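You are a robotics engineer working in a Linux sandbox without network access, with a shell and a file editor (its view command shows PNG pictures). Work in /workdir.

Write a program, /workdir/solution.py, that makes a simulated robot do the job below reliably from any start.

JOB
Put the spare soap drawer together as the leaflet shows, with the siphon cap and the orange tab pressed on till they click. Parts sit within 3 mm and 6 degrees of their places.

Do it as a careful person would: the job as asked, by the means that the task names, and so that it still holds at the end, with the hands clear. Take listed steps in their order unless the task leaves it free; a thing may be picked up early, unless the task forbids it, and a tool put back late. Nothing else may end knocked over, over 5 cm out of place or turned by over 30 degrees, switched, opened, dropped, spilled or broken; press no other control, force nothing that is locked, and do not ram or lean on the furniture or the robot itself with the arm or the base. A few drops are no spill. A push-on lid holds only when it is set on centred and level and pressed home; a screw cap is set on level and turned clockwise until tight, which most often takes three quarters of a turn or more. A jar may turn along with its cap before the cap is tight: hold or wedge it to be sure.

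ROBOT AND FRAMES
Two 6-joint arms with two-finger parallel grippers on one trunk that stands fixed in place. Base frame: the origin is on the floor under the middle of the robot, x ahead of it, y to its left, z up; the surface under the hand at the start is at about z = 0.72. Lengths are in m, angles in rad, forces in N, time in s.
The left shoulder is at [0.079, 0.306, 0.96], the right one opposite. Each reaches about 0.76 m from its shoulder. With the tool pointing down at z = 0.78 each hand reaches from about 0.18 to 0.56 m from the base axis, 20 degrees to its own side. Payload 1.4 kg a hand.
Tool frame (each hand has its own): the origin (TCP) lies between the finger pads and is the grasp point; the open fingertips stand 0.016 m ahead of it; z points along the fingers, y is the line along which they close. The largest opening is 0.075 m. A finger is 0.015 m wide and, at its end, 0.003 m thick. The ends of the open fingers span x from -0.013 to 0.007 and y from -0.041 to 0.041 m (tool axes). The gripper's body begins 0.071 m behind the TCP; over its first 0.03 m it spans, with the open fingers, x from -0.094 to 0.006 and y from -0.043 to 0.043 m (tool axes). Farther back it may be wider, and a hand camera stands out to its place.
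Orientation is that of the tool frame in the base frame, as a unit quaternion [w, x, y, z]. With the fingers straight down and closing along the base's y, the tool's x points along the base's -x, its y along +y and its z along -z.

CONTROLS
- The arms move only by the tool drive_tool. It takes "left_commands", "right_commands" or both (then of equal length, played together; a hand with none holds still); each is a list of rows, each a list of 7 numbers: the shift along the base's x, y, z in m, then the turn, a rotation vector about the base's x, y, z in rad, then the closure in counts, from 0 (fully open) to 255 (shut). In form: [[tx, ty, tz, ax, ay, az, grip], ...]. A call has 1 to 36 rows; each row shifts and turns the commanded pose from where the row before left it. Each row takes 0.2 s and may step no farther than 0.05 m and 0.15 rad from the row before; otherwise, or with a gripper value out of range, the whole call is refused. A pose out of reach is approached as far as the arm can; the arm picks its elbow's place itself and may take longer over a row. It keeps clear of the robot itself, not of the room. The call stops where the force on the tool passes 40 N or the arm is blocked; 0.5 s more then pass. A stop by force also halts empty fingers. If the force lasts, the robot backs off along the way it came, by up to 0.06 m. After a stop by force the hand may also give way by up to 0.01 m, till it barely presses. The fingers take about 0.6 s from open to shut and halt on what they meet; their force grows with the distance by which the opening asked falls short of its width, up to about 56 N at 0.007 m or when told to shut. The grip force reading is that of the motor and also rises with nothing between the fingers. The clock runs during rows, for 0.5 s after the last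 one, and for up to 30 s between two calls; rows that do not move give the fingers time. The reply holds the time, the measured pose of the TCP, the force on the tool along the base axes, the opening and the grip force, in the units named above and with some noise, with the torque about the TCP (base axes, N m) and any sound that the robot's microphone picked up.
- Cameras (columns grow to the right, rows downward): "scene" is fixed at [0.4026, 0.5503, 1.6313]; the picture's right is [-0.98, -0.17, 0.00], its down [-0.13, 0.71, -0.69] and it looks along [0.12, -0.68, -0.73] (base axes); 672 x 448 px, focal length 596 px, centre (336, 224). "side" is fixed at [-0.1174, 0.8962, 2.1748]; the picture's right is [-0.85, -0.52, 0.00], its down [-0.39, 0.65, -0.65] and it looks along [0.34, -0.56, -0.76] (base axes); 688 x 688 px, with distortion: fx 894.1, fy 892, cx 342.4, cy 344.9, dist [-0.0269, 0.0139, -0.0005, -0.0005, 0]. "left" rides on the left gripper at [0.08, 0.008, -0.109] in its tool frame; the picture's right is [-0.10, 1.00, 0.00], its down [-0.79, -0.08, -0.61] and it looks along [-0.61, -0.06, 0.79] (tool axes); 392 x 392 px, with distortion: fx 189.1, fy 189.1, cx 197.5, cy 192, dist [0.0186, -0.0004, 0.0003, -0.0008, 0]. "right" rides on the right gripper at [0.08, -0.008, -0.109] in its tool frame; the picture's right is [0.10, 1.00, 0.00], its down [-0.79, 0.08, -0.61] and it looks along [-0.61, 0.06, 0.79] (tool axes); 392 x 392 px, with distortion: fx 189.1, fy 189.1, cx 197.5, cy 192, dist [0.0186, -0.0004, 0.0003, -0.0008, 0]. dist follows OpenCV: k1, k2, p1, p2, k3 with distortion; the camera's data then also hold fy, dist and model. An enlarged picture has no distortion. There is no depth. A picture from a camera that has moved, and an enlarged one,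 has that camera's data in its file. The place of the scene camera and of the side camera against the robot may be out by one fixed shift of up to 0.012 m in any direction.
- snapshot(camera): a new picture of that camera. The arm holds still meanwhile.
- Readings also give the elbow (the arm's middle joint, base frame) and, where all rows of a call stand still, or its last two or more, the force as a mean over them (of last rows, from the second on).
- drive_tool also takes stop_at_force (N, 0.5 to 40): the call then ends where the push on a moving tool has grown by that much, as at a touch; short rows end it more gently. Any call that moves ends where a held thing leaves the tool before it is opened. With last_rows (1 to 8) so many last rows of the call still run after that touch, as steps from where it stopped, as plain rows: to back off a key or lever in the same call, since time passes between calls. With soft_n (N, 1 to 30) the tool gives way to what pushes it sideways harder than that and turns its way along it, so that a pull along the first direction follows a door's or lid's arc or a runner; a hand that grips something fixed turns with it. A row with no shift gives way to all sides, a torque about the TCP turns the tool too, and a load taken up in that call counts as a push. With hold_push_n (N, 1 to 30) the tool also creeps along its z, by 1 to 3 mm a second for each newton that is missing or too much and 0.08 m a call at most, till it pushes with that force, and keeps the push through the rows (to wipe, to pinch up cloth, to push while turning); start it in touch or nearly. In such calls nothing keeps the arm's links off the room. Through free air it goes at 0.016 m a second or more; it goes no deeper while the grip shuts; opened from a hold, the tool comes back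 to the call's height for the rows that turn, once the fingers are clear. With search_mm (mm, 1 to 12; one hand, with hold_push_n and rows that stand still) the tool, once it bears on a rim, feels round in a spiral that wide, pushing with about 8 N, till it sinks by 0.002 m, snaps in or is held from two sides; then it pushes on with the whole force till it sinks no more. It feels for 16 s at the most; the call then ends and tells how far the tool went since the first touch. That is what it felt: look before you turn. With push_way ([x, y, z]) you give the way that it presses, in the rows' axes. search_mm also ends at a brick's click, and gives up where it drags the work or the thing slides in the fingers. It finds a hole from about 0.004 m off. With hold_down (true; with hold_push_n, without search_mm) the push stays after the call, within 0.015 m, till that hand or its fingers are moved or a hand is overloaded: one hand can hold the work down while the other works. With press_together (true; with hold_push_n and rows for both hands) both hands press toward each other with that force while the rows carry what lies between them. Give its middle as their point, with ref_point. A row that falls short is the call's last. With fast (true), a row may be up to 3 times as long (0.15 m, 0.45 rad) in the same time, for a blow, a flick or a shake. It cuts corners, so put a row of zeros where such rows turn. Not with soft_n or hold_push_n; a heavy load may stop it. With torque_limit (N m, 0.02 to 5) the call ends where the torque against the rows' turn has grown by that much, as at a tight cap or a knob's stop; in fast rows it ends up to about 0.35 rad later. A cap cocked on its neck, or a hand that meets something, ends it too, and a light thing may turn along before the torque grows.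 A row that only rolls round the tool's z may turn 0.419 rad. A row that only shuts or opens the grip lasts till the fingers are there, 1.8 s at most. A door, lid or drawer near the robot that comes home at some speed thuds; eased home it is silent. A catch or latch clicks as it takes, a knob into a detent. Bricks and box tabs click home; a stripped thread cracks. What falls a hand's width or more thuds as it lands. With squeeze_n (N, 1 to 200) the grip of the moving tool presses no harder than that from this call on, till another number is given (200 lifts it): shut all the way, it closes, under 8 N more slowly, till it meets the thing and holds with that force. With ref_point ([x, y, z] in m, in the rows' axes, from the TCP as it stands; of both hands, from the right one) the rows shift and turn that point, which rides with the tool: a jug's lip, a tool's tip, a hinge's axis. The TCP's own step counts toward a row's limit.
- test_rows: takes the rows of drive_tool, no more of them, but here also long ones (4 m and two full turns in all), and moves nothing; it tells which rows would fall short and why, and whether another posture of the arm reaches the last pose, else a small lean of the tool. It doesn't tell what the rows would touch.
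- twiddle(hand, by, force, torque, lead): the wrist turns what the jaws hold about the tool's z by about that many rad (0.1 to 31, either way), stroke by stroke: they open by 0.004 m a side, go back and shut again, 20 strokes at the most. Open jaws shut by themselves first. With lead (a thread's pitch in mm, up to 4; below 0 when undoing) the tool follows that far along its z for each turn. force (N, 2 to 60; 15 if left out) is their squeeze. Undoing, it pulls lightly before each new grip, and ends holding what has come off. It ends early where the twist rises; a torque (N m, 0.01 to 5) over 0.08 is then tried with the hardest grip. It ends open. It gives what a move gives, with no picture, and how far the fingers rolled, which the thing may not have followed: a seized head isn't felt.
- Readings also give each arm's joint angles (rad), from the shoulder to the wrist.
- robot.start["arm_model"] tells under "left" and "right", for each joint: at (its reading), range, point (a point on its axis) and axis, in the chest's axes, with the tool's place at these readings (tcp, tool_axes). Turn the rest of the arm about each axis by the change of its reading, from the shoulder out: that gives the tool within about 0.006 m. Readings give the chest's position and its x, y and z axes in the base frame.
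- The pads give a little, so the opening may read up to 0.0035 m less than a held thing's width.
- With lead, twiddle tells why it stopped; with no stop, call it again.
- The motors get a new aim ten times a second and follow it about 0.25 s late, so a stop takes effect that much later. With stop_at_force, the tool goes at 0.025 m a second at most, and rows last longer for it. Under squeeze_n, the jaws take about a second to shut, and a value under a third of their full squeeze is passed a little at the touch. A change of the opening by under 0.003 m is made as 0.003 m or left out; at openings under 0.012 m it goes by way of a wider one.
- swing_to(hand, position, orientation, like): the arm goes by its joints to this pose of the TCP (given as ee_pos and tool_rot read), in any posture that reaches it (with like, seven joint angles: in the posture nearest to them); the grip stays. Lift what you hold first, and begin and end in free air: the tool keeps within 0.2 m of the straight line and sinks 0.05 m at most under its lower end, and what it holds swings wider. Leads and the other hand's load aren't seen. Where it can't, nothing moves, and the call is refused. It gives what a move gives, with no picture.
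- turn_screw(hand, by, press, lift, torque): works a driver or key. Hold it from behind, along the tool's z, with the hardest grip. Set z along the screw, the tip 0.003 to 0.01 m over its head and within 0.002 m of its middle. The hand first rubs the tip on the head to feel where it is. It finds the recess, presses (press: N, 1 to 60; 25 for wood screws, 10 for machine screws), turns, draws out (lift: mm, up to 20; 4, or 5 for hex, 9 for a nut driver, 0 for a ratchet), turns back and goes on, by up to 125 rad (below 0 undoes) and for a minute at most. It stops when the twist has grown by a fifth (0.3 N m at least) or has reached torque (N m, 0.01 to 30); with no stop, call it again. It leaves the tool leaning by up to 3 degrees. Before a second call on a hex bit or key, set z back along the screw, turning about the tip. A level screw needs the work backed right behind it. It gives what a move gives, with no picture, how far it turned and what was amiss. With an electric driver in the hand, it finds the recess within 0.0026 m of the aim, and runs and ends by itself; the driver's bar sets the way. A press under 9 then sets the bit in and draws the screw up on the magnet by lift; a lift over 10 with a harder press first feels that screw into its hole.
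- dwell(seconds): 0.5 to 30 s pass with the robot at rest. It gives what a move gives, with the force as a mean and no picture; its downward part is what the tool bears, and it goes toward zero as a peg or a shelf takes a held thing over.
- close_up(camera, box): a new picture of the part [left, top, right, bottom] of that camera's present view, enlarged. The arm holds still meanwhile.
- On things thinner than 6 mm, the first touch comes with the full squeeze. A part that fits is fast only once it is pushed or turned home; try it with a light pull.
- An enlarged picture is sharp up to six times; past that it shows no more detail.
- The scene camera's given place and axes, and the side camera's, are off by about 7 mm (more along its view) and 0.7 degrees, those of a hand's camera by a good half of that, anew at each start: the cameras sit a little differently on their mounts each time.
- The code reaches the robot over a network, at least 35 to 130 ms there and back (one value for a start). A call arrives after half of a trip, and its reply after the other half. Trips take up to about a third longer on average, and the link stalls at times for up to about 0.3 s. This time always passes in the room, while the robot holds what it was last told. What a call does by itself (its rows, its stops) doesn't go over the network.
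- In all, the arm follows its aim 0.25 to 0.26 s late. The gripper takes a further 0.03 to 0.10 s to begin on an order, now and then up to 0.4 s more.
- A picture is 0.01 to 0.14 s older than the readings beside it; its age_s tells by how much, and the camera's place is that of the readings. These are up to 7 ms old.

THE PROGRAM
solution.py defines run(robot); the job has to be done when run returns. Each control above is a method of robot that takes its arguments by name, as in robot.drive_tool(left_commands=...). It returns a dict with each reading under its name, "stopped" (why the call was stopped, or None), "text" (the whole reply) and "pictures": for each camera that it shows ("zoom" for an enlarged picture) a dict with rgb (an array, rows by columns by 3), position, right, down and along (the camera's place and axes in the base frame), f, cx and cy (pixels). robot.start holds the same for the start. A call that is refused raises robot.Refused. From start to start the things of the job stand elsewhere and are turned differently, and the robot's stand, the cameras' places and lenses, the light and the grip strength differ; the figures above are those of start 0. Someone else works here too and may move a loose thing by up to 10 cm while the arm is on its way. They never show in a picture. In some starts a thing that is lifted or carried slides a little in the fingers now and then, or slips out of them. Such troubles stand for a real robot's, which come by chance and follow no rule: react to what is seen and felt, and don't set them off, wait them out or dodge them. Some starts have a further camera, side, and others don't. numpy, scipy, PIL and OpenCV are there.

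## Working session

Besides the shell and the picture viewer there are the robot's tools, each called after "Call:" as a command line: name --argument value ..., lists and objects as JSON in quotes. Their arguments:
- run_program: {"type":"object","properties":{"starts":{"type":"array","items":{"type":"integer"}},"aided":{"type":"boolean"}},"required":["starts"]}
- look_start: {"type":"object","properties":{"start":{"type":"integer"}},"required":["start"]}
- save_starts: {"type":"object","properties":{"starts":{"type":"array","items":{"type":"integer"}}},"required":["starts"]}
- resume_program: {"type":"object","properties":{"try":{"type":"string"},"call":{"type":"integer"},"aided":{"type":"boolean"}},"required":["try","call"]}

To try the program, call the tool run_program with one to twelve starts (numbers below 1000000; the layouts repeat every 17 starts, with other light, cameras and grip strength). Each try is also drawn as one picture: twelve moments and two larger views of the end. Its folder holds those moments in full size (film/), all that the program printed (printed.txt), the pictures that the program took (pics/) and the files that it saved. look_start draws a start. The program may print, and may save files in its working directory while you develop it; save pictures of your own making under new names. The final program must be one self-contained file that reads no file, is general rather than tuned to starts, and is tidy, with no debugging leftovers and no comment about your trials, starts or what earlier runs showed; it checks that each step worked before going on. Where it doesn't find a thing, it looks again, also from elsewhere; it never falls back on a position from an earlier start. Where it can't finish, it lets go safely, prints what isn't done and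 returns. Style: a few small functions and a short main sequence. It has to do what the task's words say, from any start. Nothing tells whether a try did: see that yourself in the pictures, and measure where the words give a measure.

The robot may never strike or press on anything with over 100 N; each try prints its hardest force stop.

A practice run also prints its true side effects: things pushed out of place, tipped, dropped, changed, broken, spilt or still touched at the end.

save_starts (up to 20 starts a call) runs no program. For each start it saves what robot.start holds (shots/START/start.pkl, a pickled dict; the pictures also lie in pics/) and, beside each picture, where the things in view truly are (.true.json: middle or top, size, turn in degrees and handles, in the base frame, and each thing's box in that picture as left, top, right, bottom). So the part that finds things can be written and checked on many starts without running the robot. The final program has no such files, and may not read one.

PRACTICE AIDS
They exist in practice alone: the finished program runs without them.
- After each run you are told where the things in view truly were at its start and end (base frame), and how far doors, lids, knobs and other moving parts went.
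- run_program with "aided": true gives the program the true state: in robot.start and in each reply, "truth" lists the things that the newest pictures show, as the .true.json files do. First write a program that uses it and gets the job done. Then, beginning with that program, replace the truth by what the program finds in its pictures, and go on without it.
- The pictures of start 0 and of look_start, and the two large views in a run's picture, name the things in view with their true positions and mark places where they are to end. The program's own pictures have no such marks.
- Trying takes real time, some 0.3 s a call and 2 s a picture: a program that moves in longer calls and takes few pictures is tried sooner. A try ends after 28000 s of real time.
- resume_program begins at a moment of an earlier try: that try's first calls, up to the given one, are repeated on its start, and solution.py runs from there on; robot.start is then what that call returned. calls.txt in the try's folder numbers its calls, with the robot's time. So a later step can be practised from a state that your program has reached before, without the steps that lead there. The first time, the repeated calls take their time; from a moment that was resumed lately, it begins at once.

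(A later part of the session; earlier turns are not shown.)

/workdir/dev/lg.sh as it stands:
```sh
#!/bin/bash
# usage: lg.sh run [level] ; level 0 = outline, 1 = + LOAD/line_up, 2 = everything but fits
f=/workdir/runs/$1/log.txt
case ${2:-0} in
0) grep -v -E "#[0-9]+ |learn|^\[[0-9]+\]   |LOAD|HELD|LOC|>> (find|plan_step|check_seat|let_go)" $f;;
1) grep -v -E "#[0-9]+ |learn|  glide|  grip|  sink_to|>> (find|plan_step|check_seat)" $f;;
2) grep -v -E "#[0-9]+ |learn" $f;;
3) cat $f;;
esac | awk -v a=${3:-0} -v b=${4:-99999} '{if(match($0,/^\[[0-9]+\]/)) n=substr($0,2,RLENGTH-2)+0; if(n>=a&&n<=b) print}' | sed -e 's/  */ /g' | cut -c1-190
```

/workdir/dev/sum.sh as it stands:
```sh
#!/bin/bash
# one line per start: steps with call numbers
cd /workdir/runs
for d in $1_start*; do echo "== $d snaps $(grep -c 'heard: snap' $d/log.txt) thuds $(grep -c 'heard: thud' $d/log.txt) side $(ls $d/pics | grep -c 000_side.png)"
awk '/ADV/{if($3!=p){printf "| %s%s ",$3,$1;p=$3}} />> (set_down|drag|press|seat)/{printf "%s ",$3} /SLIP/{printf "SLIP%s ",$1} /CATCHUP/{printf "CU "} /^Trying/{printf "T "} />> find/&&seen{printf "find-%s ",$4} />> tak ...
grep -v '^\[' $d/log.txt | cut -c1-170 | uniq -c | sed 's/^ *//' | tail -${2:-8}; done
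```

```bash
cd /workdir && cat src/9_work.py
```

```text
# ---------------------------------------------------------------- measuring

GRIP_FORCE = 30
FIRM, SLIDING = (0.5, 0.5, 0.5, 0.006, 0.006, 0.006), (1.3, 0.5, 5, 0.02, 0.13, 0.02)
SEATED = (2, 2, 5, 0.05, 0.05, 0.05)
STANDING, ON_THE_BOARD = (4, 4, 4, 0.008, 0.008, 0.05), (5, 5, 0.3, 0.003, 0.003, 0.05)
STEADY, KINEMATICS = (1, 1, 1, 0.01, 0.01, 0.01), (0.7, 0.7, 0.7, 0.002, 0.002, 0.002)


def anchored(cell, view, spread):
    """The view with its camera where the drawer body in its picture says it is."""
    pose = cell.poses[BODY]
    seen = fit(BODY.shape, pose, [view], 1.5, spread)
    if seen.score < 0.75:
        guesses = along_sight(view, BODY.shape, pose, (-6, 0, 6), (-2, 0, 2))
        seen = max(seen, search(BODY.shape, guesses, [view], 12, spread, way="round", tries=3), key=evidence)
    return View(view.picture, pose @ inv(seen.pose) @ view.pose, view.screens) if evidence(seen) > 30 else view


def track_body(cell, views):
    """Brings the pose of the loose drawer body up to date; a part that has entered it goes along."""
    pose = cell.poses[BODY]
    level = shift(*pose[:2, 3]) @ turn(Z, np.arctan2(pose[1, 0], pose[0, 0]))
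    seen = fit(BODY.shape, level, views, 1.5, ON_THE_BOARD)
    if seen.score < 0.75:
        seen = max(seen, search(BODY.shape, level @ turn(Z, np.arange(-6, 7, 2) * DEG), views, 15, ON_THE_BOARD),
                   key=evidence)
    if seen.score > 0.6 and evidence(seen) > 60:
        for part in [part for part in cell.poses if part is BODY or has_entered(cell, part)]:
            cell.poses[part] = seen.pose @ inv(pose) @ cell.poses[part]


def fixed_views(cell, shape, pose):
    """Close-ups of the drawer body and a shape at it from the fixed cameras, tied to the body anew."""
    focus = np.vstack([surround(shape, pose, 20), surround(BODY.shape, cell.poses[BODY], 0)])
    shares = {camera: cell.sees(camera, BODY.shape, cell.poses[BODY]) for camera in cell.cameras}
    views = [cell.look(camera, focus) for camera in sorted(shares, key=shares.get, reverse=True)
             if shares[camera] > 0.15 or cell.sees(camera, shape, pose) > 0.15]
    if views:
        track_body(cell, views)
    return [anchored(cell, view, STEADY) for view in views]


def showing(views, shape, pose):
    return [view for view in views if share_seen(view, shape, pose) > 0.15]


def fit_load(arm, views):
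    """Finds how the part sits in the fingers; it takes clear signs to believe that it slid down or swung in them."""
    shape, tool = arm.part.shape, arm.tool()
    pads, pose = tool @ PADS @ turn(Y, np.arctan2(tool[2, 0], tool[2, 2])), tool @ arm.held
    sightings = [Sighting(view, shape, pose) for view in showing(views, shape, pose)]
    coarse = [view.scaled(0.9 / view.zoom_at(pads[:3, 3])) for view, *_ in sightings]
    swings = [twisted(pads, [0, 0, 0, 0, angle * DEG, 0]) for angle in range(-42, 43, 3)]
    swings.sort(key=lambda swing: -sum(slide(view, shape, swing @ pose, 1, "round", True)[0] for view in coarse))
    starts = [*swings[:4], *(shift(*-depth * pads[:3, 2]) for depth in (0, 3, 6, 9))]

    def merit(seen):
        change = norm(gap(np.eye(4), inv(pads) @ seen.pose @ pads) / SLIDING)
        return seen.score - 1 / np.sqrt(seen.count + 1) - 0.05 * change - 0.1 * min(change, 0.25)
    best = max(adjust(sightings, pads, FIRM, 1.2), *(adjust(sightings, pads, SLIDING, 2, start) for start in starts),
               key=merit)
    if best.score > 0.45:
        arm.held = inv(tool) @ best.pose @ pose
    return best.score > 0.45


def measure_load(cell, arm):
    """Checks the held part with the hand's camera, unless too much of it is hidden; gives the view."""
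    shape = arm.part.shape
    view = cell.look(arm.name, surround(shape, arm.tool() @ arm.held, 20))
    in_the_open = share_seen(View(view.picture, view.pose, cell.things()), shape, arm.tool() @ arm.held) > 0.5
    if in_the_open and not fit_load(arm, [view]):
        raise Trouble(f"the {arm.part.name} is not to be seen in the hand")
    return view


def locate(cell, arm, close_up):
    """Finds from all cameras at once where the hand is over the drawer body; gives their views."""
    whole, hand, tool = cell.look(arm.name), fingers(round(arm.opening)), arm.tool()
    fixed = fixed_views(cell, arm.part.shape, tool @ arm.held) if arm.part else fixed_views(cell, hand, tool)
    body, watching = cell.poses[BODY], showing(fixed, hand, tool)
    scenery = [(BODY.shape, body)] + [(part.shape, body @ lie) for part, lie in cell.done.items() if part is CUP]
    sightings = ([Sighting(view, *thing, -1) for view in (whole, close_up) for thing in scenery]
                 + [Sighting(view, hand, tool) for view in watching])
    starts = [np.eye(4), anchored(cell, whole, AS_SEEN).pose @ inv(whole.pose)]
    if watching:
        guesses = along_sight(watching[0], hand, tool, range(-6, 7, 3))
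        starts.append(search(hand, guesses, watching, 12, STEADY, "across").pose @ inv(tool))
    seen = max((adjust(sightings, tool @ PADS, KINEMATICS, 1.2, start) for start in starts), key=evidence)
    if seen.score < 0.5:
        raise Trouble(f"the {arm.name} hand is not to be made out over the drawer body")
    arm.learn(seen.pose @ tool)
    close_up = cell.view(arm.name, close_up.picture)
    return [close_up, *(View(view.picture, view.pose, close_up.screens) for view in fixed)]


def misfit(cell, part):
    """The twist from the part's place to where it is, about its middle."""
    middle = shift(*part.shape.middle)
    twists = gap(cell.goal(part) @ part.symmetries @ middle, cell.poses[part] @ middle)
    return twists[norm(twists[:, 3:], axis=1).argmin()]


# ---------------------------------------------------------------- handling

def sight(cell, arm, part, pose, radius):
    """The part's pose as the hand sees it, if it sees enough of it."""
    if cell.sees(arm.name, part.shape, pose) < 0.3:
        return pose
    view = cell.look(arm.name, surround(part.shape, pose, radius + 5))
    seen = search(part.shape, [spun(part.shape, pose, a * DEG) for a in (-4, 0, 4)], [view], radius,
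                  STANDING, "across")
    miss = gap(pose, seen.pose)
    if seen.score < 0.5 or norm(miss[:3]) > radius + 6 or norm(miss[3:]) > 15 * DEG:
        cell.lose(part)
    return seen.pose


def approach(cell, arm, tool):
    """Brings the hand to above a pose and makes sure that everything is still where it was."""
    cell.travel(arm, tool)
    if audit(cell):
        raise Trouble("something was moved meanwhile")


def backed_off(tool, distance):
    """The tool pose drawn off a grasp: straight up, or along the finger pads if these are not upright."""
    across, along = tool[:3, 1], tool[:3, 2]
    return shift(*distance * unit(Z - across[2] * across - abs(across[2]) * along)) @ tool


def grasp_pose(step, pose):
    """The tool pose for the planned grasp, turned about the pads as little as it takes to be within reach."""
    swing, swivel = DEG * np.mgrid[-8:9, -8:9].reshape(2, -1)
    tools = swivelled(pose @ step.grasp @ PADS @ turn(Y, swing) @ inv(PADS), step.skew + swivel)
    costs = np.where(step.arm.room(tools) > 0.04, np.hypot(swing, swivel), np.inf)
    if costs.min() == np.inf:
        raise Trouble(f"the {step.part.name} is out of reach that way")
    return tools[costs.argmin()]


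def straddle(cell, step):
    """Brings the open fingers round the part by sight; gives the twist from the pads to where they should be."""
    arm, part = step.arm, step.part
    pose = sight(cell, arm, part, cell.poses[part], 12)
    arm.glide(shift(z=5) @ backed_off(grasp_pose(step, pose), 25))
    pose = sight(cell, arm, part, pose, 10)
    for attempt in range(4):
        tool = grasp_pose(step, pose)
        arm.glide(backed_off(tool, 7), 5)
        arm.glide(tool, 2, free=False)
        arm.sink_to(tool[2, 3], 1.5)
        pose = sight(cell, arm, part, pose, 4)
        miss = gap(PADS, inv(arm.tool()) @ pose @ step.grasp @ PADS)
        if (abs(miss[:3]) < np.array([2, 3, 1.5]) * (1 + attempt / 3)).all():
            return miss
        if attempt and norm(miss[:3]) > 12:
            break
    raise Trouble(f"the fingers do not get round the {part.name}")


def take(cell, step):
    """Takes hold of a part as planned."""
    arm, part = step.arm, step.part
    tool = swivelled(cell.poses[part] @ step.grasp, step.skew)
    approach(cell, arm, backed_off(tool, 15))
    arm.grip(step.width + JAW_ROOM)
    cell.failed_grasps.append(tool)
    miss = straddle(cell, step)
    del cell.poses[part]
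    arm.grip(0, GRIP_FORCE)
    if abs(arm.opening + 1 - step.width) > 3:
        arm.grip(step.width + JAW_ROOM)
        arm.glide(backed_off(arm.tool(), 25), 4)
        raise Trouble(f"the fingers did not close on the {part.name} as planned")
    cell.failed_grasps.pop()
    arm.part, arm.width = part, step.width
    arm.held = nudged(PADS, miss * [1, 0, 1, 0, 1, 0]) @ inv(step.grasp @ PADS)


def let_go(cell, arm):
    """Opens the fingers as far as there is room and draws them off."""
    terrain, tool, part = cell.terrain(), arm.tool(), arm.part
    openings = [round(min(75, arm.width + room)) for room in (18, 14, 10, RELEASE_ROOM)]
    rooms = [terrain.clearance(tool[None], hand_hull(opening, arm.side), 2)[0] for opening in openings]
    cell.poses[part], arm.part = tool @ arm.held, None
    arm.grip(openings[np.argmax(np.minimum(rooms, 0))])
    arm.glide(backed_off(arm.tool(), 35), 4)


def set_down(cell, arm, wish):
    """Stands the held part on the board, at the wished pose or as much like it as the grip allows."""
    part, grasp = arm.part, inv(arm.held)
    spots = np.concatenate([wish[None], free_spots(cell, part, part.rests, 400)])
    costs = reach_costs(arm, cell.terrain(), spots @ grasp, arm.width + RELEASE_ROOM, 25, slack=3)
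    costs += 4 * spot_costs(cell, part, spots) + 30 * (1 - spots[:, 2, :3] @ wish[2, :3])
    if costs.min() == np.inf:
        raise Trouble(f"there is no room to set the {part.name} down")
    spot = spots[0 if costs[0] < np.inf else costs.argmin()]
    approach(cell, arm, spot @ grasp)
    with suppress(Trouble):
        measure_load(cell, arm)
    tool = spot @ inv(arm.held)
    arm.glide(shift(z=10) @ tool, 5)
    arm.glide(tool, 2, free=False)
    arm.sink_to(tool[2, 3] - 4, 1.0)
    let_go(cell, arm)
    cell.poses[part] = spot
    cell.poses[part] = sight(cell, arm, part, spot, 10)


def outset(cell, arm):
    """From where the held part enters to where it is lined up: higher and nearer if it hangs beside the body."""
    return shift(*unit((arm.base - cell.goal(arm.part))[:2, 3]) * arm.part.apron / 6, arm.part.apron)


def way_in(cell, arm, headings, slack):
    """The best of these headings for the held part as it sits in the fingers, and its fall; None if none will do."""
    grasp = Grasps(inv(arm.held)[None], np.array([arm.width]), 0)
    (cost,), (heading,), (fall,) = seat_costs(cell, arm, arm.part, grasp, headings, slack)
    return (heading, fall) if cost < np.inf else (None, None)


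def start_in(arm, tool):
    """Lowers the lined-up part a little past where it enters, with a wiggle if it catches."""
    if arm.part.apron:
        arm.sink_to(tool[2, 3] + arm.part.apron - 8, 2)
        arm.glide(shift(z=4) @ tool, 3, free=False, chosen=PLANAR)
    bottom = tool[2, 3] - min(9, arm.part.rise + 1)
    arm.sink_to(bottom, 2)
    if arm.tool()[2, 3] > bottom + 3:
        arm.bear(3, arm.held, wiggle=1)


def enter(cell, arm, heading):
    """Lines the held part up over its place and starts it in, until pictures show that it has entered."""
    part, tries, dither = arm.part, 0, np.zeros(2)
    for attempt in range(16):
        fit_load(arm, locate(cell, arm, measure_load(cell, arm)))
        entry = cell.goal(part) @ shift(*dither, part.rise) @ heading
        tool, height = entry @ inv(arm.held), gap(entry, arm.tool() @ arm.held)[2]
        if height < -min(5.5, 0.55 * part.rise):
            return
        if way_in(cell, arm, heading[None], 3.5)[0] is None:
            raise Trouble(f"the {part.name} has swung in the fingers")
        target, above = arm.solve(outset(cell, arm) @ tool), height - part.apron
        slopes, tolerance = arm.slopes(target, arm.held) * part.levers[:, None], 0.7 + 0.05 * attempt
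        if -1 < above < 9 and arm.drop_miss(target, slopes) < 1.4 * tolerance:
            start_in(arm, tool)
            tries, dither = tries + 1, min(1.5, 0.5 * tries) * cell.rng.uniform(-1, 1, 2)
        else:
            if not -1 < above < 15:
                arm.glide(shift(z=12) @ arm.tool(target), 4, free=above > 0)
            arm.line_up(target, slopes, 4.5, tolerance)
    raise Trouble(f"the {part.name} does not go in")


def seat(cell, arm, heading, fall):
    """Carries the held part to its place, lowers it as far as the fingers have room, and lets go."""
    part = arm.part
    cell.travel(arm, outset(cell, arm) @ cell.goal(part) @ shift(z=part.rise) @ heading @ inv(arm.held))
    cell.brought.add(part)
    enter(cell, arm, heading)
    fall = way_in(cell, arm, heading[None], 3)[1] or fall
    tool = cell.goal(part) @ shift(z=fall) @ heading @ inv(arm.held)
    for _ in range(3):
        if arm.tool()[2, 3] > tool[2, 3] + 2 + 2 * part.clicks:
            arm.glide(tool, 3, free=False)
        if arm.tool()[2, 3] > tool[2, 3] + 4 + 2 * part.clicks:
            arm.bear(3, arm.held, wiggle=1)
    let_go(cell, arm)
    check_seat(cell, arm, part)


def check_seat(cell, arm, part, least_score=0.5):
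    """Finds where a part has come to rest, between where it was left and its place."""
    fixed = showing(fixed_views(cell, part.shape, cell.goal(part)), part.shape, cell.goal(part))
    left_at, down = cell.poses[part], misfit(cell, part)[:3]
    starts = [shift(*-share * down) @ left_at for share in np.linspace(0, 1, 2 + int(abs(down[2]) / 3))]
    whole = anchored(cell, cell.look(arm.name), AS_SEEN)
    close_up = cell.look(arm.name, np.vstack([surround(part.shape, start, 15) for start in starts]))
    views = [View(close_up.picture, whole.pose, close_up.screens), *fixed]
    seen = max((fit(part.shape, start, views, 2, SEATED) for start in starts), key=evidence)
    if seen.score < least_score:
        del cell.poses[part]
        raise Trouble(f"the {part.name} is not to be seen at its place")
    cell.poses[part] = seen.pose


def deliver(cell, arm, spot):
    """Takes the held part to its place or, if a spot is given or the grip does not suit, to the board."""
    arm.glide(shift(z=25) @ arm.tool(), 4, free=False)
    measure_load(cell, arm)
    heading, fall = way_in(cell, arm, arm.part.symmetries, 3)
    if spot is None and heading is not None:
        seat(cell, arm, heading, fall)
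    else:
        set_down(cell, arm, arm.tool() @ arm.held if spot is None else spot)


def drag(cell, arm, end):
    """Lifts the front of the drawer body over the low stops that it stands between, and slides it to a pose."""
    tipped = twisted(shift(y=95), [0, 0, 0, -4 * DEG, 0, 0]) @ inv(arm.held)
    first, last = arm.tool() @ arm.held @ tipped, shift(y=3, z=4) @ end @ tipped
    try:
        arm.glide(first, 2, free=False)
        arm.sink_to(first[2, 3], 1.5)
        arm.glide(last, 3, free=False)
        arm.glide(shift(*gap(arm.tool(), last)[:2].clip(-12, 12)) @ last, 3, free=False)
        arm.glide(shift(y=3) @ end @ inv(arm.held), 2, free=False)
    finally:
        let_go(cell, arm)
    find(cell, BODY)


def carry_out(cell, step):
    take(cell, step)
    (drag if step.part is BODY else deliver)(cell, step.arm, step.spot)


def press(cell, part):
    """Bears on the part's top with shut fingers, harder and harder until it clicks or is down."""
    arm, touch, tip = plan_press(cell, part)
    cell.travel(arm, cell.poses[part] @ touch)
    arm.grip(0, GRIP_FORCE)
    arm.glide(shift(z=14) @ cell.poses[part] @ touch, 5)
    locate(cell, arm, cell.look(arm.name, surround(part.shape, cell.poses[part], 50)))
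    tool = cell.poses[part] @ touch
    target = arm.solve(tool)
    arm.line_up(target, arm.slopes(target, tip) * np.c_[[1, 1, 1, 3, 3, 3]], 4, 1.0)
    arm.sink_to(tool[2, 3] - 4, 1.0)
    heard = arm.clicks
    for force in (6, 12, 18, 23, 27, 30) if part.clicks else (4,):
        if arm.clicks == heard:
            arm.bear(force, tip, wiggle=not part.clicks)
    arm.glide(shift(z=35) @ tool, 4)
    check_seat(cell, arm, part)


# ---------------------------------------------------------------- the job

def is_home(cell, part):
    miss = misfit(cell, part)
    return norm(miss[:3]) < 2.3 and norm(miss[3:5]) < 4.5 * DEG


def has_entered(cell, part):
    miss = misfit(cell, part)
    return norm(miss[:2]) < 4 and miss[2] < part.rise - 1.5 and norm(miss[3:]) < 14 * DEG


def empty_hands(cell):
    for arm in cell.arms:
        if arm.part:
            set_down(cell, arm, arm.tool() @ arm.held)


def advance(cell, part):
    """Takes the next step with a part, whatever state it is in."""
    empty_hands(cell)
    audit(cell)
    if has_entered(cell, part):
        return press(cell, part)
    if part.turns != 2 and part not in cell.known_heading:
        check_heading(cell, part)
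    carry_out(cell, plan_pull(cell, part) or plan_clearing(cell, part) or plan_step(cell, part))


def install(cell, part):
    """Works on a part until it is seen at its place and, if it is one that clicks, has been heard to."""
    heard, troubles, times_home = cell.clicks(), [], 0
    for _ in range(25):
        try:
            advance(cell, part)
        except Trouble as trouble:
            troubles.append(str(trouble))
            if troubles.count(str(trouble)) > (1 if "found" in str(trouble) else 4):
                raise
            print(f"Trying again: {trouble}.")
            cell.known_heading.discard(part)
            continue
        times_home = (times_home + 1) * is_home(cell, part)
        silent = part.clicks and cell.clicks() == heard
        if times_home > 3 * silent:
            if silent:
                print(f"The {part.name} is pressed down, but no click was heard.")
            cell.done[part] = inv(cell.poses[BODY]) @ cell.poses.pop(part)
            return
    raise Trouble(f"the {part.name} could not be put in its place")


def run(robot):
    cell = Cell(robot)
    try:
        for arm in cell.arms:
            arm.go(PARKED)
        find_body(cell)
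        for arm in cell.arms:
            calibrate(cell, arm)
        for part in PARTS:
            install(cell, part)
    except Trouble as trouble:
        print(f"Stopped: {trouble}. Not done:", ", ".join(p.name for p in PARTS if p not in cell.done))
        with suppress(Trouble):
            empty_hands(cell)
    with suppress(Trouble):
        cell.park(*cell.arms)
```

```bash
cd /workdir && cat src/6_world.py src/7_find.py
```

```text
# ---------------------------------------------------------------- the work place

TABLE, BOARD = box(-700, 700, -265, 400, -150, -9), block(840, 340, -9, 0, y=-60)
WALL = box(550, 700, -750, 400, 0, 900)
LEAFLET = [box(-330, 330, 135 + 10 * step, 400, 0, 34 * (step + 1)) for step in range(8)]
ANY_LOOSE_PART = box(-460, 500, -270, 135, 0, 63)
TRUNK = [box(-300, 175, -450, 450, 0, 850), box(-300, 90, -110, 110, 0, 1600)]


class Terrain:
    """A height map of everything that the hands have to stay above."""

    CORNER, CELLS = np.array([-700, -750]), (1100, 1400)

    def __init__(self, groups):
        self.heights, self.grown = np.full(self.CELLS, -150, np.float32), {}
        for solids, pose in groups:
            for solid in solids:
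                self.raise_to(moved(pose, solid.corners))

    def raise_to(self, corners):
        cells = np.round(corners[:, :2] - self.CORNER).astype(np.int32)
        low, high = cells.min(0).clip(0), cells.max(0).clip(0) + 1
        patch = self.heights[low[1]:high[1], low[0]:high[0]]
        if patch.size:
            mask = cv2.fillConvexPoly(np.zeros(patch.shape, np.uint8), cv2.convexHull(cells - low), 1) > 0
            patch[mask] = np.maximum(patch[mask], corners[:, 2].max())

    def under(self, points, margin):
        """The greatest height within a margin round each point."""
        if margin not in self.grown:
            form = cv2.getStructuringElement(cv2.MORPH_ELLIPSE if margin < 9 else cv2.MORPH_RECT, (2 * margin + 1,) * 2)
            self.grown[margin] = cv2.dilate(self.heights, form)
        cells = (points[..., :2] - self.CORNER + 0.5).astype(int).clip(0, np.array(self.CELLS[::-1]) - 1)
        return self.grown[margin][cells[..., 1], cells[..., 0]]

    def clearance(self, poses, points, margin=20):
        """For each pose, how far the lowest of the points stays above the terrain."""
        chunks = (moved(poses[k:k + 500], points) for k in range(0, len(poses) + 1, 500))
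        return np.concatenate([(spots[..., 2] - self.under(spots, margin)).min(-1) for spots in chunks])

    def buries(self, points):
        return np.mean(points[:, 2] < self.under(points, 0)) > 0.15

    def bears(self, points):
        """Whether a thing with these points on it would lie on the terrain, neither in it nor over it."""
        return not self.buries(points + 4 * Z) and (points[:, 2] - self.under(points, 5)).min() < 8

    def hides(self, point, eyes):
        sights = point + np.multiply.outer(np.arange(6, 120, 4), unit(eyes - point))
        return (sights[..., 2] < self.under(sights, 1)).any(0)

    def tightness(self, poses, points, slack):
        """A cost for how near the points come to the terrain, from above and from the side."""
        room = self.clearance(poses, points, 0)
        costs = np.where(room > 1.2 - slack, 3 / room.clip(1.2, 8) ** 1.5, np.inf)
        near = np.flatnonzero(costs < np.inf)
        for margin, cost in ((7, 0.5), (3, 2), (2, 2), (1, 2)):
            near = near[self.clearance(poses[near], points, margin) < -slack]
            costs[near] += cost
        return costs


class Cell:
    """The robot with its cameras, the poses of loose things, and those of fitted parts on the drawer body."""

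    def __init__(self, robot):
        self.robot, self.rng = robot, np.random.default_rng(0)
        self.arms = [Arm(robot, name) for name in ("left", "right")]
        self.cameras = {name: reported_pose(picture) for name, picture in robot.start["pictures"].items()
                        if name in ("scene", "side")}
        self.origin, self.poses = np.eye(4), {}
        self.done, self.failed_grasps = {}, []
        self.known_heading, self.brought, self.mistaken = set(), set(), set()

    def lose(self, part):
        del self.poses[part]
        self.mistaken.add(part)
        raise Trouble(f"the {part.name} is not where it was")

    def things(self, *without):
        fitted = {part: self.poses[BODY] @ pose for part, pose in self.done.items() if BODY in self.poses}
        parts = [(part.shape, pose) for part, pose in {**self.poses, **fitted}.items() if part not in without]
        return [(FIXTURES, np.eye(4))] + parts

    def terrain(self, *without, extra=()):
        things = [(shape.solids, pose) for shape, pose in self.things(*without)]
        room = [TABLE, BOARD, WALL, *LEAFLET, *extra]
        return Terrain([(room, np.eye(4)), (TRUNK, self.origin)] + things)

    def airspace(self):
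        """A terrain for long moves: a load is carried low, empty hands stay above wherever parts may be."""
        return self.terrain(extra=[] if any(arm.part for arm in self.arms) else [ANY_LOOSE_PART])

    def goal(self, part):
        return self.poses[BODY] @ self.done.get(part.base, np.eye(4)) @ part.place

    def clicks(self):
        return sum(arm.clicks for arm in self.arms)

    def camera_pose(self, camera):
        return self.cameras[camera] if camera in self.cameras else self.arms[camera == "right"].camera()

    def view(self, camera, picture):
        loads = [(arm.part.shape, arm.tool() @ arm.held) for arm in self.arms if arm.part]
        links = [link for arm in self.arms for link in arm.links()]
        return View(picture, self.camera_pose(camera), self.things() + loads + links)

    def shoot(self, camera, focus=None):
        """A new picture, enlarged round the points in `focus` if there are any."""
        if focus is None:
            return self.robot.snapshot(camera=camera)["pictures"][camera]
        whole = View(self.robot.start["pictures"][camera], self.camera_pose(camera))
        pixels = whole.project(focus).clip(0, whole.size)
        half = whole.size / 2 * (np.ptp(pixels, axis=0) / whole.size).max().clip(1 / 6, 1)
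        middle = ((pixels.min(0) + pixels.max(0)) / 2).clip(half, whole.size - half)
        corners = np.r_[middle - half, middle + half].round().astype(int).tolist()
        return self.robot.close_up(camera=camera, box=corners)["pictures"]["zoom"]

    def look(self, camera, focus=None):
        for _ in range(3):
            picture = self.shoot(camera, focus)
            if camera in self.cameras or not self.arms[camera == "right"].has_crept(picture):
                break
        return self.view(camera, picture)

    def sees(self, camera, shape, pose):
        """The share of the shape that nothing known hides from the camera."""
        return share_seen(self.view(camera, self.robot.start["pictures"][camera]), shape, pose)

    def travel(self, arm, pose):
        """Parks the other arm; takes the tool straight up and over everything, to above the pose."""
        self.park(self.arms[arm.side > 0])
        self.cross(arm, pose)

    def park(self, *arms):
        for arm in arms:
            if abs(arm.joints - PARKED).max() > 0.15:
                self.cross(arm, arm.tool(PARKED))

    def cross(self, arm, pose):
        terrain, hull = self.airspace(), arm.hull()
        start = lifted(arm, terrain, hull, arm.tool())
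        if start[2, 3] > arm.tool()[2, 3] + 5:
            arm.glide(start, 12)
        path = eased(arm.joints, arm.solve(lifted(arm, terrain, hull, pose)).clip(LOW, HIGH))
        leans = np.arange(0, 0.6, 0.03)
        room = terrain.clearance(arm.tool(path[:, None] - np.outer(leans, SHOULDER)).reshape(-1, 4, 4), hull)
        needed = leans[room.reshape(len(path), -1).clip(None, 25).argmax(1)]
        arch = (needed - 0.03 * abs(np.subtract.outer(*[np.arange(len(path))] * 2))).max(1)
        high = path - np.outer(arch, SHOULDER)
        arm.follow(eased(arm.joints, high[0]), high, eased(high[-1], path[-1], 0.04))


def lifted(arm, terrain, hull, tool):
    """The pose raised till the hull is above the terrain, as far as the arm can do that."""
    steps = shift(z=np.arange(0, 130, 5.0)) @ tool
    steps = steps[:1 + np.cumprod(arm.room(steps[1:]) > 0.02).sum()]
    return steps[terrain.clearance(steps, hull).clip(None, 18).argmax()]


def share_seen(view, shape, pose):
    return view.clear(moved(pose, shape.outline(moved(inv(pose), view.pose[:3, 3]), 3)[0]), shape).mean()


def surround(shape, pose, margin):
    """Corners of a box round the shape, with a margin."""
    low, high = shape.corners.min(0) - margin, shape.corners.max(0) + margin
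    return moved(pose, box(*np.c_[low, high].ravel()).corners)


# ---------------------------------------------------------------- getting one's bearings

FREE = (20, 20, 20, 0.1, 0.1, 0.3)


def find_body(cell):
    """Makes the drawer body the world frame and ties the fixed cameras to it."""
    found = None
    for camera in cell.cameras:
        view = View(cell.shoot(camera), cell.cameras[camera])
        spots = [found] if found is not None else [shift(x, y, BOARD_TOP) @ turn(Z, -90 * DEG)
                                                   for x in (520, 680) for y in (-240, -80, 80, 240)]
        guesses = [spot @ turn(Z, angle) for spot in spots for angle in np.arange(-32, 33, 4) * DEG]
        rough = search(BODY.shape, guesses, [view], 100, FREE)
        close = View(cell.shoot(camera, surround(BODY.shape, rough.pose, 15)), cell.cameras[camera])
        seen = refine(BODY.shape, rough.pose, [close], FREE)
        if seen.score > 0.55:
            found = seen.pose if found is None else found
        cell.cameras[camera] = inv(seen.pose) @ cell.cameras[camera] if seen.score > 0.55 else None
    if found is None:
        raise Trouble("the drawer body is not to be seen")
    cell.cameras = {camera: pose for camera, pose in cell.cameras.items() if pose is not None}
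    cell.origin = inv(shift(*found[:2, 3], BOARD_TOP) @ turn(Z, np.arctan2(found[1, 0], found[0, 0])))
    cell.poses[BODY] = np.eye(4)
    for arm in cell.arms:
        arm.stand_at(cell.origin)


def viewpoints(cell, arm, point, distances):
    """Tool poses from which the hand camera has the point in its free upper half, sight lines and costs."""
    heading, lean, roll, distance = cell.rng.uniform(
        [-np.pi, 0, -np.pi, distances[0]], [np.pi, 62 * DEG, np.pi, distances[1]], (12000, 4)).T
    sights = shift(*point) @ turn(Z, heading) @ turn(X, np.pi - lean) @ turn(Z, roll) @ shift(z=-distance)
    tools = sights @ turn(X, -22 * DEG) @ inv(arm.mount)
    costs = arm.strain(tools)
    good = np.flatnonzero(costs < 0.6)
    good = good[cell.airspace().clearance(tools[good], arm.hull()) > 35]
    return tools[good], sights[good, :3, 2], costs[good]


def calibrate_mount(cell, arm):
    """Finds how the camera sits on the hand from where its fingers show."""
    shape = fingers(round(arm.opening))
    view = View(cell.shoot(arm.name, surround(shape, arm.tool() @ shift(z=10), -5)), arm.mount)
    guesses = along_sight(view, shape, np.eye(4), range(-18, 19, 2))
    seen = search(shape, guesses, [view], 12, (8, 8, 8, 0.01, 0.01, 0.01), tries=8)
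    if seen.score > 0.66:
        arm.mount = inv(seen.pose) @ arm.mount
    return seen.score > 0.66


def take_bearings(cell, arm):
    """Corrects the arm's kinematics by how the drawer body lies in a picture from its hand."""
    pose = cell.poses[BODY]
    view = cell.look(arm.name, surround(BODY.shape, pose, 25 if arm.sightings else 50))
    guesses = along_sight(view, BODY.shape, pose, range(-30, 31, 10), range(-8, 9, 2))
    seen = search(BODY.shape, guesses, [view], 70, FREE, way="round", tries=5)
    if seen.score > 0.7 and seen.count > 300:
        arm.learn(pose @ inv(seen.pose) @ arm.tool())


def calibrate(cell, arm):
    """Looks at the drawer body from postures as unlike as possible."""
    visited, mounted = [np.array([0, 0, 3, 0, 0, 0])], False
    for _ in range(12):
        tools, sights, costs = viewpoints(cell, arm, BODY.shape.middle, (280, 400))
        joints = arm.solve(tools)
        novelty = norm((joints[:, None] - visited) * [3, 2, 1.5, 1.5, 1.5, 0.7], axis=2).min(1)
        best = np.argmin(costs + 3 * sights[:, 2] - novelty * (1 if arm.sightings else 0.2))
        visited.append(joints[best])
        cell.travel(arm, tools[best])
        mounted = mounted or calibrate_mount(cell, arm)
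        if mounted:
            take_bearings(cell, arm)
        if len(arm.sightings) >= 5:
            return
    raise Trouble(f"the {arm.name} hand's camera does not make out the drawer body")
# ---------------------------------------------------------------- finding the parts

RESTING, AS_SEEN = (10, 10, 2, 0.03, 0.03, 0.2), (10, 10, 5, 0.04, 0.04, 0.2)
SEARCH_ORDER = [BODY, GRID, GATE, CAP, CUP, TAB, PANEL, SIEVE]
TILES = [shift(x, y) for x in range(-390, 480, 130) for y in (-200, -70, 60)]
LOOKOUTS = [(x, y, 20) for y in (-130, 30) for x in (-280, 280, -140, 140)] + [(0, -170, 20)]
BOARD_EDGES = shift([0, -420, 0, 420], [110, 0, -230, 0]) @ turn(Z, np.arange(4) * np.pi / 2)
EVERY_WAY = np.array([turn(Z, heading * DEG) @ turn(X, tilt * DEG) @ turn(Z, roll) for tilt in range(0, 181, 20)
                      for roll in np.linspace(0, 2 * np.pi, 1 + int(17 * np.sin(tilt * DEG)), False)
                      for heading in range(0, 360, 15)])
GOOD_SCORE, PLAIN_VOTE = 0.64, 2.5


def has_colour(view, part, pose, radius):
    inner = (part.shape.points[::20] + part.shape.middle) / 2
    middle = moved(pose, part.shape.middle)
    reach = int(radius * view.zoom_at(middle)) + 1
    return (view.shows(middle, -reach)[0]
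            and windows(view, part.shape, 0, view.project(moved(pose, inner)), reach).max() > 0.45)


def off_board(pose):
    return norm((abs(pose[:2, 3] - [0, -60]) - [430, 180]).clip(0))


def rough_poses(part, views, rests):
    """Likely poses of a part anywhere on the board, best first."""
    headings = turn(Z, np.arange(0, 2 * np.pi, min(0.26, 12 / part.shape.size)))
    if part not in (BODY, PANEL) and not part.tipped(rests[-1]):
        headings = headings[:len(headings) // 2 + 1]
    trials = [slide(view, part.shape, tile @ lie, 70, "level", by_colour=True) for view in views for tile in TILES
              for rest in rests if has_colour(view, part, tile @ rest, 70) for lie in headings @ rest]
    return [pose for _, pose in ranked((score / (1 + off_board(pose) / 60), pose) for score, pose in trials)]


def distinct(part, poses, count, spacing, likeness=0.9):
    """The first few poses that differ in place or in which way is up."""
    found = []
    for pose in poses:
        if all(norm(moved(pose - other, part.shape.middle)) > spacing or pose[2, :3] @ other[2, :3] < likeness
               for other in found):
            found.append(pose)
        if len(found) == count:
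            break
    return found


def overhanging(part, pose):
    """How the part would lie if it had tipped over an edge of the board, or off it."""
    for rim in BOARD_EDGES:
        beyond = moved(inv(rim) @ pose, part.shape.corners)[:, 1]
        if beyond.min() > 0:
            yield shift(z=-9) @ pose
        elif beyond.max() > 15:
            yield rim @ turn(X, -np.arcsin(9 / beyond.max())) @ inv(rim) @ pose


def close_views(cell, part, pose, cameras, margin=18):
    """Close-ups of a pose from those of the cameras that see it, the best view first."""
    shares = {camera: cell.sees(camera, part.shape, pose) for camera in cameras}
    return [cell.look(camera, surround(part.shape, pose, margin))
            for camera in sorted(shares, key=shares.get, reverse=True) if shares[camera] > 0.25]


def examine(part, pose, views, radius=10, spread=RESTING):
    """The part's best fit near a pose, either way round."""
    if not views:
        return Fit(pose, 0.0, 0)
    angles = np.arange(-2, 3) * 6 / part.shape.size
    lies = [pose] + [part.turned_round(pose)] * (part.turns != 2) + [spun(part.shape, pose, np.pi)] * part.tipped(pose)
    return max((search(part.shape, [spun(part.shape, lie, angle) for angle in angles], views, radius, spread)
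                for lie in lies), key=evidence)


def examine_tumbled(cell, part, pose, views):
    """The best fit of a part that shows about where this pose would, lying any way on whatever is there."""
    shape, terrain, fits = part.shape, cell.terrain(), []
    middle = moved(pose, shape.middle)
    for view in views:
        coarse = view.scaled(min(1.2, 70 / shape.size) / view.zoom_at(middle))
        trials = ranked(slide(coarse, shape, lie, 30, "round", by_colour=True)
                        for lie in shift(*middle) @ EVERY_WAY @ shift(*-shape.middle))
        for _, trial in trials[:12]:
            fall = np.array(along_sight(view, shape, trial, range(-140, 30, 2)))
            landing = fall[np.argmax(terrain.clearance(fall, shape.points[::3], 0) < 0)]
            fits += [fit(shape, start, views, 4, (5, 5, 4, 0.2, 0.2, 0.2)) for start in (landing, trial)]
    fits = [seen for seen in fits if terrain.bears(moved(seen.pose, shape.points))
            and (shape.colour == "plain" or any(has_colour(view, part, seen.pose, 0) for view in views))]
    return refine(shape, max(fits, key=evidence).pose, views, AS_SEEN) if fits else Fit(pose, 0.0, 0)


def spot(cell, part, cameras):
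    """Searches whole pictures of these cameras and checks each likely place in close-ups."""
    best, whole = Fit(None, 0.0, 0), [cell.look(camera) for camera in cameras]
    taken = Terrain([(shape.solids, pose) for shape, pose in cell.things() if shape is not FIXTURES])
    for rests in (part.rests[:1], part.rests[1:]):
        poses = rough_poses(part, whole, rests)
        free = (pose for pose in poses if not taken.buries(moved(pose, part.shape.points) * [1, 1, 0]))
        for pose in distinct(part, free, 4 + len(rests), 15):
            views = close_views(cell, part, pose, cameras)
            best = max(best, *(examine(part, lie, views) for lie in [pose, *overhanging(part, pose)]), key=evidence)
            if best.score > 0.7 and best.count > 40:
                return best.pose
    for pose in distinct(part, poses, 3, 40, -2):
        views = [cell.look(camera, surround(part.shape, pose, 50)) for camera in cameras]
        seen = examine_tumbled(cell, part, pose, views)
        if seen.score > 0.7 and evidence(seen) > max(evidence(best), 0.4 * part.shape.size):
            return seen.pose
    return best.pose if best.score > GOOD_SCORE and best.count > 40 else None


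def peer_at(cell, point, distances, liking=lambda sights: 2 * sights[:, 2], part=None):
    """Brings the better hand's camera to where it has a free view of a point, and gives that arm."""
    options, terrain = [], cell.terrain(part)
    for arm in cell.arms:
        tools, sights, costs = viewpoints(cell, arm, point, distances)
        costs = costs + liking(sights) + 9 * terrain.hides(point, point - sights)
        options += [(cost, arm, tool) for cost, tool in zip(costs, tools)]
    if not options:
        raise Trouble("no hand gets a view there")
    _, arm, tool = min(options, key=lambda option: option[0])
    cell.travel(arm, tool)
    return arm


def is_in_place(cell, part):
    """Looks whether a part that got lost over its place is in there."""
    entry = cell.goal(part) @ shift(z=part.rise)
    with suppress(Trouble):
        arm = peer_at(cell, moved(entry, part.shape.middle), (200, 330))
        cell.poses[part] = entry
        check_seat(cell, arm, part, 0.7)
    return part in cell.poses


def is_doubtful(cell, part, pose):
    """Whether the fixed cameras see the part badly or askew, or were wrong about it before."""
    seen = max(cell.sees(camera, part.shape, pose) for camera in cell.cameras)
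    return part is not BODY and (seen < 0.6 or pose[2, :3] @ part.rests[0][2, :3] < 0.98 or part in cell.mistaken)


def spot_from_hands(cell, part, points, otherwise):
    """Looks for a part round each of the points with a hand's camera."""
    for point in points:
        with suppress(Trouble):
            pose = spot(cell, part, [peer_at(cell, point, (230, 400)).name])
            if pose is not None:
                return pose
    return otherwise


def find(cell, part):
    """Looks for a part at its place if it was brought there, else with the fixed cameras; in doubt, from the hands."""
    cell.poses.pop(part, None)
    cell.known_heading.discard(part)
    if part in cell.brought and is_in_place(cell, part):
        return
    cell.brought.discard(part)
    cell.park(*cell.arms)
    pose = spot(cell, part, list(cell.cameras))
    if pose is None or is_doubtful(cell, part, pose):
        pose = spot_from_hands(cell, part, LOOKOUTS if pose is None else [moved(pose, part.shape.middle)], pose)
    if pose is None:
        raise Trouble(f"the {part.name} is not to be found")
    cell.poses[part] = pose


def heading_vote(part, pose, view):
    """How much better the part suits the view in this pose than turned round."""
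    return crispness(view, part.shape, pose) - crispness(view, part.shape, part.turned_round(pose))


def check_heading(cell, part):
    """Looks at a part, if need be from close by and at the cap end on, until it is plain which way round it is."""
    pose, cameras, belief, tried = cell.poses[part], cell.cameras, 0, np.zeros((0, 3))
    middle = moved(pose, part.shape.middle)

    def liking(sights):
        return 2 * (sights @ tried.T > 0.97).sum(1) - 4 * abs(sights @ pose[:3, 2])
    cell.park(*cell.arms)
    for _ in range(6):
        fits = {view: examine(part, pose, [view], 15, AS_SEEN) for view in close_views(cell, part, pose, cameras)}
        votes = [heading_vote(part, headed_like(part, seen.pose, pose), view)
                 for view, seen in fits.items() if seen.score > GOOD_SCORE]
        if fits and not votes:
            cell.lose(part)
        belief += sum(votes)
        if abs(belief) > PLAIN_VOTE:
            cell.poses[part] = pose if belief > 0 else part.turned_round(pose)
            return cell.known_heading.add(part)
        arm = peer_at(cell, middle, (170, 330), liking, part)
        cameras, tried = [arm.name], np.vstack([tried, unit(middle - arm.camera()[:3, 3])])
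    raise Trouble(f"it is not plain which way round the {part.name} is")


def headed_like(part, pose, model):
    """The pose, turned round if it is then more like the model."""
    axis = 2 if part.turns > 2 else 1
    return pose if pose[:3, axis] @ model[:3, axis] > 0 else part.turned_round(pose)


def audit(cell):
    """Finds each loose part that is not known or no longer where it was; tells whether there was any."""
    views = [cell.look(camera) for camera in cell.cameras]
    loose = [part for part in SEARCH_ORDER if part not in [*cell.done, *(arm.part for arm in cell.arms)]]
    lost = [part for part in loose if part not in cell.poses or has_left(cell, part, views)]
    for part in lost:
        cell.poses.pop(part, None)
    for part in lost:
        find(cell, part)
    return bool(lost)


def has_left(cell, part, views):
    """Whether the part has left its spot; if it has barely shifted, its pose is brought up to date."""
    pose = cell.poses[part]
    views = [view for view in views if share_seen(view, part.shape, pose) > min(0.7, 70 / part.shape.size)]
    if not views or fit(part.shape, pose, views, 1.5, (1, 1, 1, 0.01, 0.01, 0.03)).score > GOOD_SCORE:
        return False
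    seen = examine(part, pose, close_views(cell, part, pose, cell.cameras))
    cell.poses[part] = headed_like(part, seen.pose, pose)
    change = norm(gap(pose, cell.poses[part]) * [1, 1, 1, 30, 30, 30])
    return change > 12 or seen.score < (0.75 if change > 6 else GOOD_SCORE)
```

```bash
cd /workdir && dev/sum.sh 039; dev/lg.sh 039_start307 1 | tail -50
```

```text
== 039_start300 snaps 2 thuds 0 side 1
| gate[34] T find-gate seat | sieve[106] set_down set_down seat | cup[198] seat | cap[250] seat press | grid[330] T find-grid seat | tab[382] seat press | panel[454] seat 
1 Trying again: the fingers did not close on the gate as planned.
1 Trying again: the grid is not where it was.
1 real 1872 s, cpu 189, 502 calls, 332 MB
== 039_start301 snaps 2 thuds 0 side 1
| gate[32] seat CU | sieve[89] seat | cup[128] set_down seat | cap[194] seat press | grid[276] seat | tab[316] set_down seat CU CU press | panel[417] seat 
1 real 1696 s, cpu 173, 458 calls, 333 MB
== 039_start302 snaps 2 thuds 0 side 1
CU | gate[33] seat | sieve[82] seat | cup[123] seat | cap[175] set_down seat press | grid[266] seat | tab[302] seat press | panel[367] seat CU CU CU 
1 real 1644 s, cpu 172, 453 calls, 334 MB
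== 039_start303 snaps 2 thuds 0 side 1
| gate[33] seat | sieve[90] seat | cup[141] seat | cap[180] T find-cap seat press | grid[267] seat | tab[312] seat press | panel[378] set_down seat CU 
1 Trying again: the cap is not where it was.
1 real 1751 s, cpu 167, 469 calls, 333 MB
== 039_start306 snaps 2 thuds 0 side 1
| gate[32] seat | sieve[101] seat | cup[144] seat | cap[184] set_down seat press | grid[289] T find-grid seat | tab[343] seat press | panel[415] set_down seat 
1 Trying again: the grid is not where it was.
1 real 1823 s, cpu 198, 504 calls, 330 MB
== 039_start307 snaps 0 thuds 0 side 1
CU | gate[35] CU drag find-drawer seat | sieve[149] set_down find-cup T drag find-drawer set_down seat CU | cup[292] seat | cap[332] set_down T T T T 
1 Trying again: something was moved meanwhile.
4 Trying again: no hand gets the cap to its place.
1 Stopped: no hand gets the cap to its place. Not done: cap, grid, tab, panel
1 real 1634 s, cpu 250, 373 calls, 334 MB
== 039_start311 snaps 2 thuds 0 side 1
| gate[34] seat | sieve[90] set_down drag find-drawer set_down seat | cup[216] seat | cap[260] set_down CU set_down seat press | grid[389] seat | tab[422] set_down seat press | panel[510] drag find-drawer seat T find-panel | _dump('adv',cell,part=part.name);_log('ADV',part.name,'t=%d'%(_tm.time()-_G['t0']));return 
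1     check_seat(cell, arm, part, 0.7)
1     ~~~~~~~~~~^^^^^^^^^^^^^^^^^^^^^^
1   File "solution.py", line 2042, in w
1     if show: _log('<<',name,*show(r,*a))
1                              ~~~~^^^^^^
1 TypeError: <lambda>() takes 4 positional arguments but 5 were given
1 
1 real 2150 s, cpu 230, 578 calls, 335 MB
== 039_start314 snaps 2 thuds 0 side 1
CU | gate[36] seat CU | sieve[108] set_down T find-sieve seat | cup[209] set_down seat CU | cap[291] seat press | grid[352] seat | tab[416] seat press | panel[502] set_down CU seat CU 
1 Trying again: the sieve is not where it was.
1 real 2079 s, cpu 214, 582 calls, 334 MB
== 039_start315 snaps 2 thuds 0 side 1
| gate[34] seat | sieve[158] find-sieve T seat | cup[214] set_down seat | cap[288] set_down set_down CU seat CU press | grid[430] seat | tab[467] seat press | panel[534] seat 
1 Trying again: something was moved meanwhile.
1 real 2220 s, cpu 285, 594 calls, 333 MB
== 039_start316 snaps 2 thuds 0 side 1
| gate[33] seat | sieve[90] seat CU CU | cup[144] set_down seat | cap[218] seat press | grid[291] seat | tab[338] seat press | panel[397] seat press 
1 real 1800 s, cpu 202, 454 calls, 334 MB
[283] LOC f308 0.80/0.80/0.80 0.80 740 [-0.6 1.2 0.3 -0.2 -0.1 0. ]
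[283] HELD+ f309 0.79/0.80/0.80 0.79 166 [0. 0. 0. 0. 0. 0.1] open 40.3 
[283] LOAD sieve vs entry [ 0.3 0.2 -11.5 -0.7 -0.2 0.5]
[285] >> let_go right
[290] CATCHUP [ 0.79 -0.04 0.52] [-0.01 -0.05 0.26 -0.29 -0.01 0. ]
[292] << check_seat sieve MISFIT [-0. -0.1 0.3 -0.5 -0.1 -0.1]
[292] ADV cup t=1194
[293] >> check_heading cup
[297] << plan_step right tilt 45 w 48.8 cost 2.8 None q [0.05 1.22 0.75 1.12 0.76 1.68]
[297] >> take
[310] HELD f340 0.87/0.89/0.61 0.89 261 [-0.1 0. 0. -0. 0. -0. ] open 48.4 
[310] >> seat right
[314] HELD f341 0.82/0.82/0.63 0.83 261 [-0.1 0. 0.2 -0. -0.2 -0. ] open 48.4 
[316] LOC f346 0.88/0.88/0.81 0.88 1150 [ 0.9 0.6 0.3 -0.1 0. -0.2]
[316] HELD+ f347 0.69/0.70/0.62 0.70 449 [ 0.1 -0.2 -0. -0. 0. -0.3] open 48.4 
[316] LOAD cup vs entry [ 1.7 -3.5 22.7 -0.8 -0.7 -0.2]
[319] line_up calls 2 miss 0.62 h 4.6 q [ 0.6 1.06 0.91 0.39 -0.36 -0.29]
[320] HELD f348 0.85/0.85/0.60 0.85 264 [-0.1 0.1 -0. -0. -0.1 0.1] open 48.4 
[322] LOC f353 0.87/0.87/0.87 0.87 1132 [-0.6 -0.4 -0.1 -0. -0. -0. ]
[322] HELD+ f354 0.74/0.75/0.62 0.76 444 [ 0.2 -0.1 -0. 0. 0. -0.2] open 48.4 
[322] LOAD cup vs entry [-0.4 1.4 5. 0.3 0.1 -0.2]
[324] HELD f355 0.83/0.58/0.85 0.85 208 [-0. 0.2 0. -0.1 -0.1 0.2] open 48.4 
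[326] LOC f360 0.84/0.84/0.84 0.84 1104 [-0.5 -0.2 0.2 -0. 0. -0.1]
[326] HELD+ f361 0.79/0.80/0.62 0.80 357 [ 0.1 -0.2 -0. 0. 0. -0.2] open 48.4 
[326] LOAD cup vs entry [ 0.8 -0.1 -9.2 -0.6 -0.5 -0.3]
[327] >> let_go right
[332] << check_seat cup MISFIT [ 0.2 0.1 0.1 -0. -0. 0.3]
[332] ADV cap t=1348
[333] >> check_heading cap
[337] << plan_step right tilt 23 w 41.0 cost 9.5 [ 241.59 -120.13 8. ] q [0.71 0.77 1.74 0.18 0.1 1.11]
[337] >> take
[350] HELD f384 0.90/0.92/0.92 0.90 58 [ 0.1 -0. 0. -0. -0. -0. ] open 40.6 
[350] >> set_down right
[353] HELD f389 0.93/0.93/0.93 0.93 47 [-0.1 -0. -0.3 0. 0.1 -0. ] open 40.3 
[358] >> let_go right
[361] ADV cap t=1472
Trying again: no hand gets the cap to its place.
[363] ADV cap t=1493
[364] >> check_heading cap
Trying again: no hand gets the cap to its place.
[367] ADV cap t=1538
[368] >> check_heading cap
Trying again: no hand gets the cap to its place.
[369] ADV cap t=1571
[370] >> check_heading cap
Trying again: no hand gets the cap to its place.
[371] ADV cap t=1601
[372] >> check_heading cap
Stopped: no hand gets the cap to its place. Not done: cap, grid, tab, panel
real 1634 s, cpu 250, 373 calls, 334 MB
```

```bash
cd /workdir && dev/lg.sh 039_start311 3 | tail -42 | cut -c1-220; cat dev/ed.py; ls runs* 2>/dev/null | head -3; ls
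```

```text
Trying again: the panel is not to be seen at its place.
[571] ADV panel t=2130
[572] #449 has_left fit body 0.83 920 [ 0.1 -0.1 0.2 -0.1 -0.2 -0. ]
[572] >> find panel
[573] glide calls 1 by [ 0. 0. 25.] miss [ 0.1 0.5 -0.2 0.3 -0.2 0. ]
[575] >> check_seat right panel
[576] #450 track_body fit body 0.86 972 [-0. 0. 0. -0.2 -0. 0. ]
[576] #451 anchored fit body 0.87 958 [-0.1 -0.3 0.2 -0.4 -0. -0.1]
[577] #452 anchored fit body 0.69 436 [-1.7 2.3 -2.4 0.1 1.1 1.1]
[577] #453 anchored search body 0.79 487 [-1.8 2.6 -4.4 -0.4 0.1 -1.9]
[578] #454 check_seat fit panel 0.44 717 [-0.8 0.1 -3.3 1.2 0.3 0. ]
[578] #455 check_seat fit panel 0.52 688 [-1. 0.5 -9.2 -0.3 -0.4 0.2]
[578] #456 check_seat fit panel 0.52 688 [-1.1 0.5 -6.5 -0.3 -0.4 0.1]
[578] #457 check_seat fit panel 0.52 688 [-1.1 0.5 -3.8 -0.3 -0.3 0.1]
[578] #458 check_seat fit panel 0.52 688 [-1.2 0.6 -1.2 -0.3 -0.3 0.1]
[578] #459 check_seat fit panel 0.73 656 [-0.4 1. -6.9 2. 0.1 0.1]
[578] #460 check_seat fit panel 0.73 655 [-0.4 1. -4.2 2. 0. 0.1]
[578] #461 check_seat fit panel 0.74 655 [-0.4 1.1 -1.6 2. 0. 0.1]
[578] #462 check_seat fit panel 0.73 655 [-0.4 1.1 1.1 2. 0. 0.1]

 _dump('adv',cell,part=part.name);_log('ADV',part.name,'t=%d'%(_tm.time()-_G['t0']));return _adv(cell,part)
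 ~~~~^^^^^^^^^^^
 File "solution.py", line 1918, in advance
 audit(cell)
 ~~~~~^^^^^^
 File "solution.py", line 1333, in audit
 find(cell, part)
 ~~~~^^^^^^^^^^^^
 File "solution.py", line 2041, in w
 r=f(*a,**k)
 File "solution.py", line 1279, in find
 if part in cell.brought and is_in_place(cell, part):
 ~~~~~~~~~~~^^^^^^^^^^^^
 File "solution.py", line 1255, in is_in_place
 check_seat(cell, arm, part, 0.7)
 ~~~~~~~~~~^^^^^^^^^^^^^^^^^^^^^^
 File "solution.py", line 2042, in w
 if show: _log('<<',name,*show(r,*a))
 ~~~~^^^^^^
TypeError: <lambda>() takes 4 positional arguments but 5 were given

real 2150 s, cpu 230, 578 calls, 335 MB
def sub(f,a,b,n=1):
    import glob
    f=f if '/' in f else glob.glob('/workdir/src/'+f+'*')[0]
    s=open(f).read();assert s.count(a)>=1,(f,a);assert n==0 or s.count(a)==1,('many',a);open(f,'w').write(s.replace(a,b))
def fn(f,name,new):
    """replace a top-level function or a method by name"""
    import glob,re
    f=f if '/' in f else glob.glob('/workdir/src/'+f+'*')[0]
    L=open(f).read().split('\n');i=[k for k,l in enumerate(L) if re.match(r'\s*def '+name+r'\(',l)];assert len(i)==1,(name,i);i=i[0]
    ind=len(L[i])-len(L[i].lstrip());j=i+1
    while j<len(L) and (not L[j].strip() or len(L[j])-len(L[j].lstrip())>ind): j+=1
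    while not L[j-1].strip(): j-=1
    L[i:j]=new.strip('\n').split('\n');open(f,'w').write('\n'.join(L))
020_start12
020_start2
020_start6
__pycache__
build.sh
dev
kin0.py
m1.png
m2.png
m3.png
pics
runs
shots
showtruth.py
solution.py
src
start0
```

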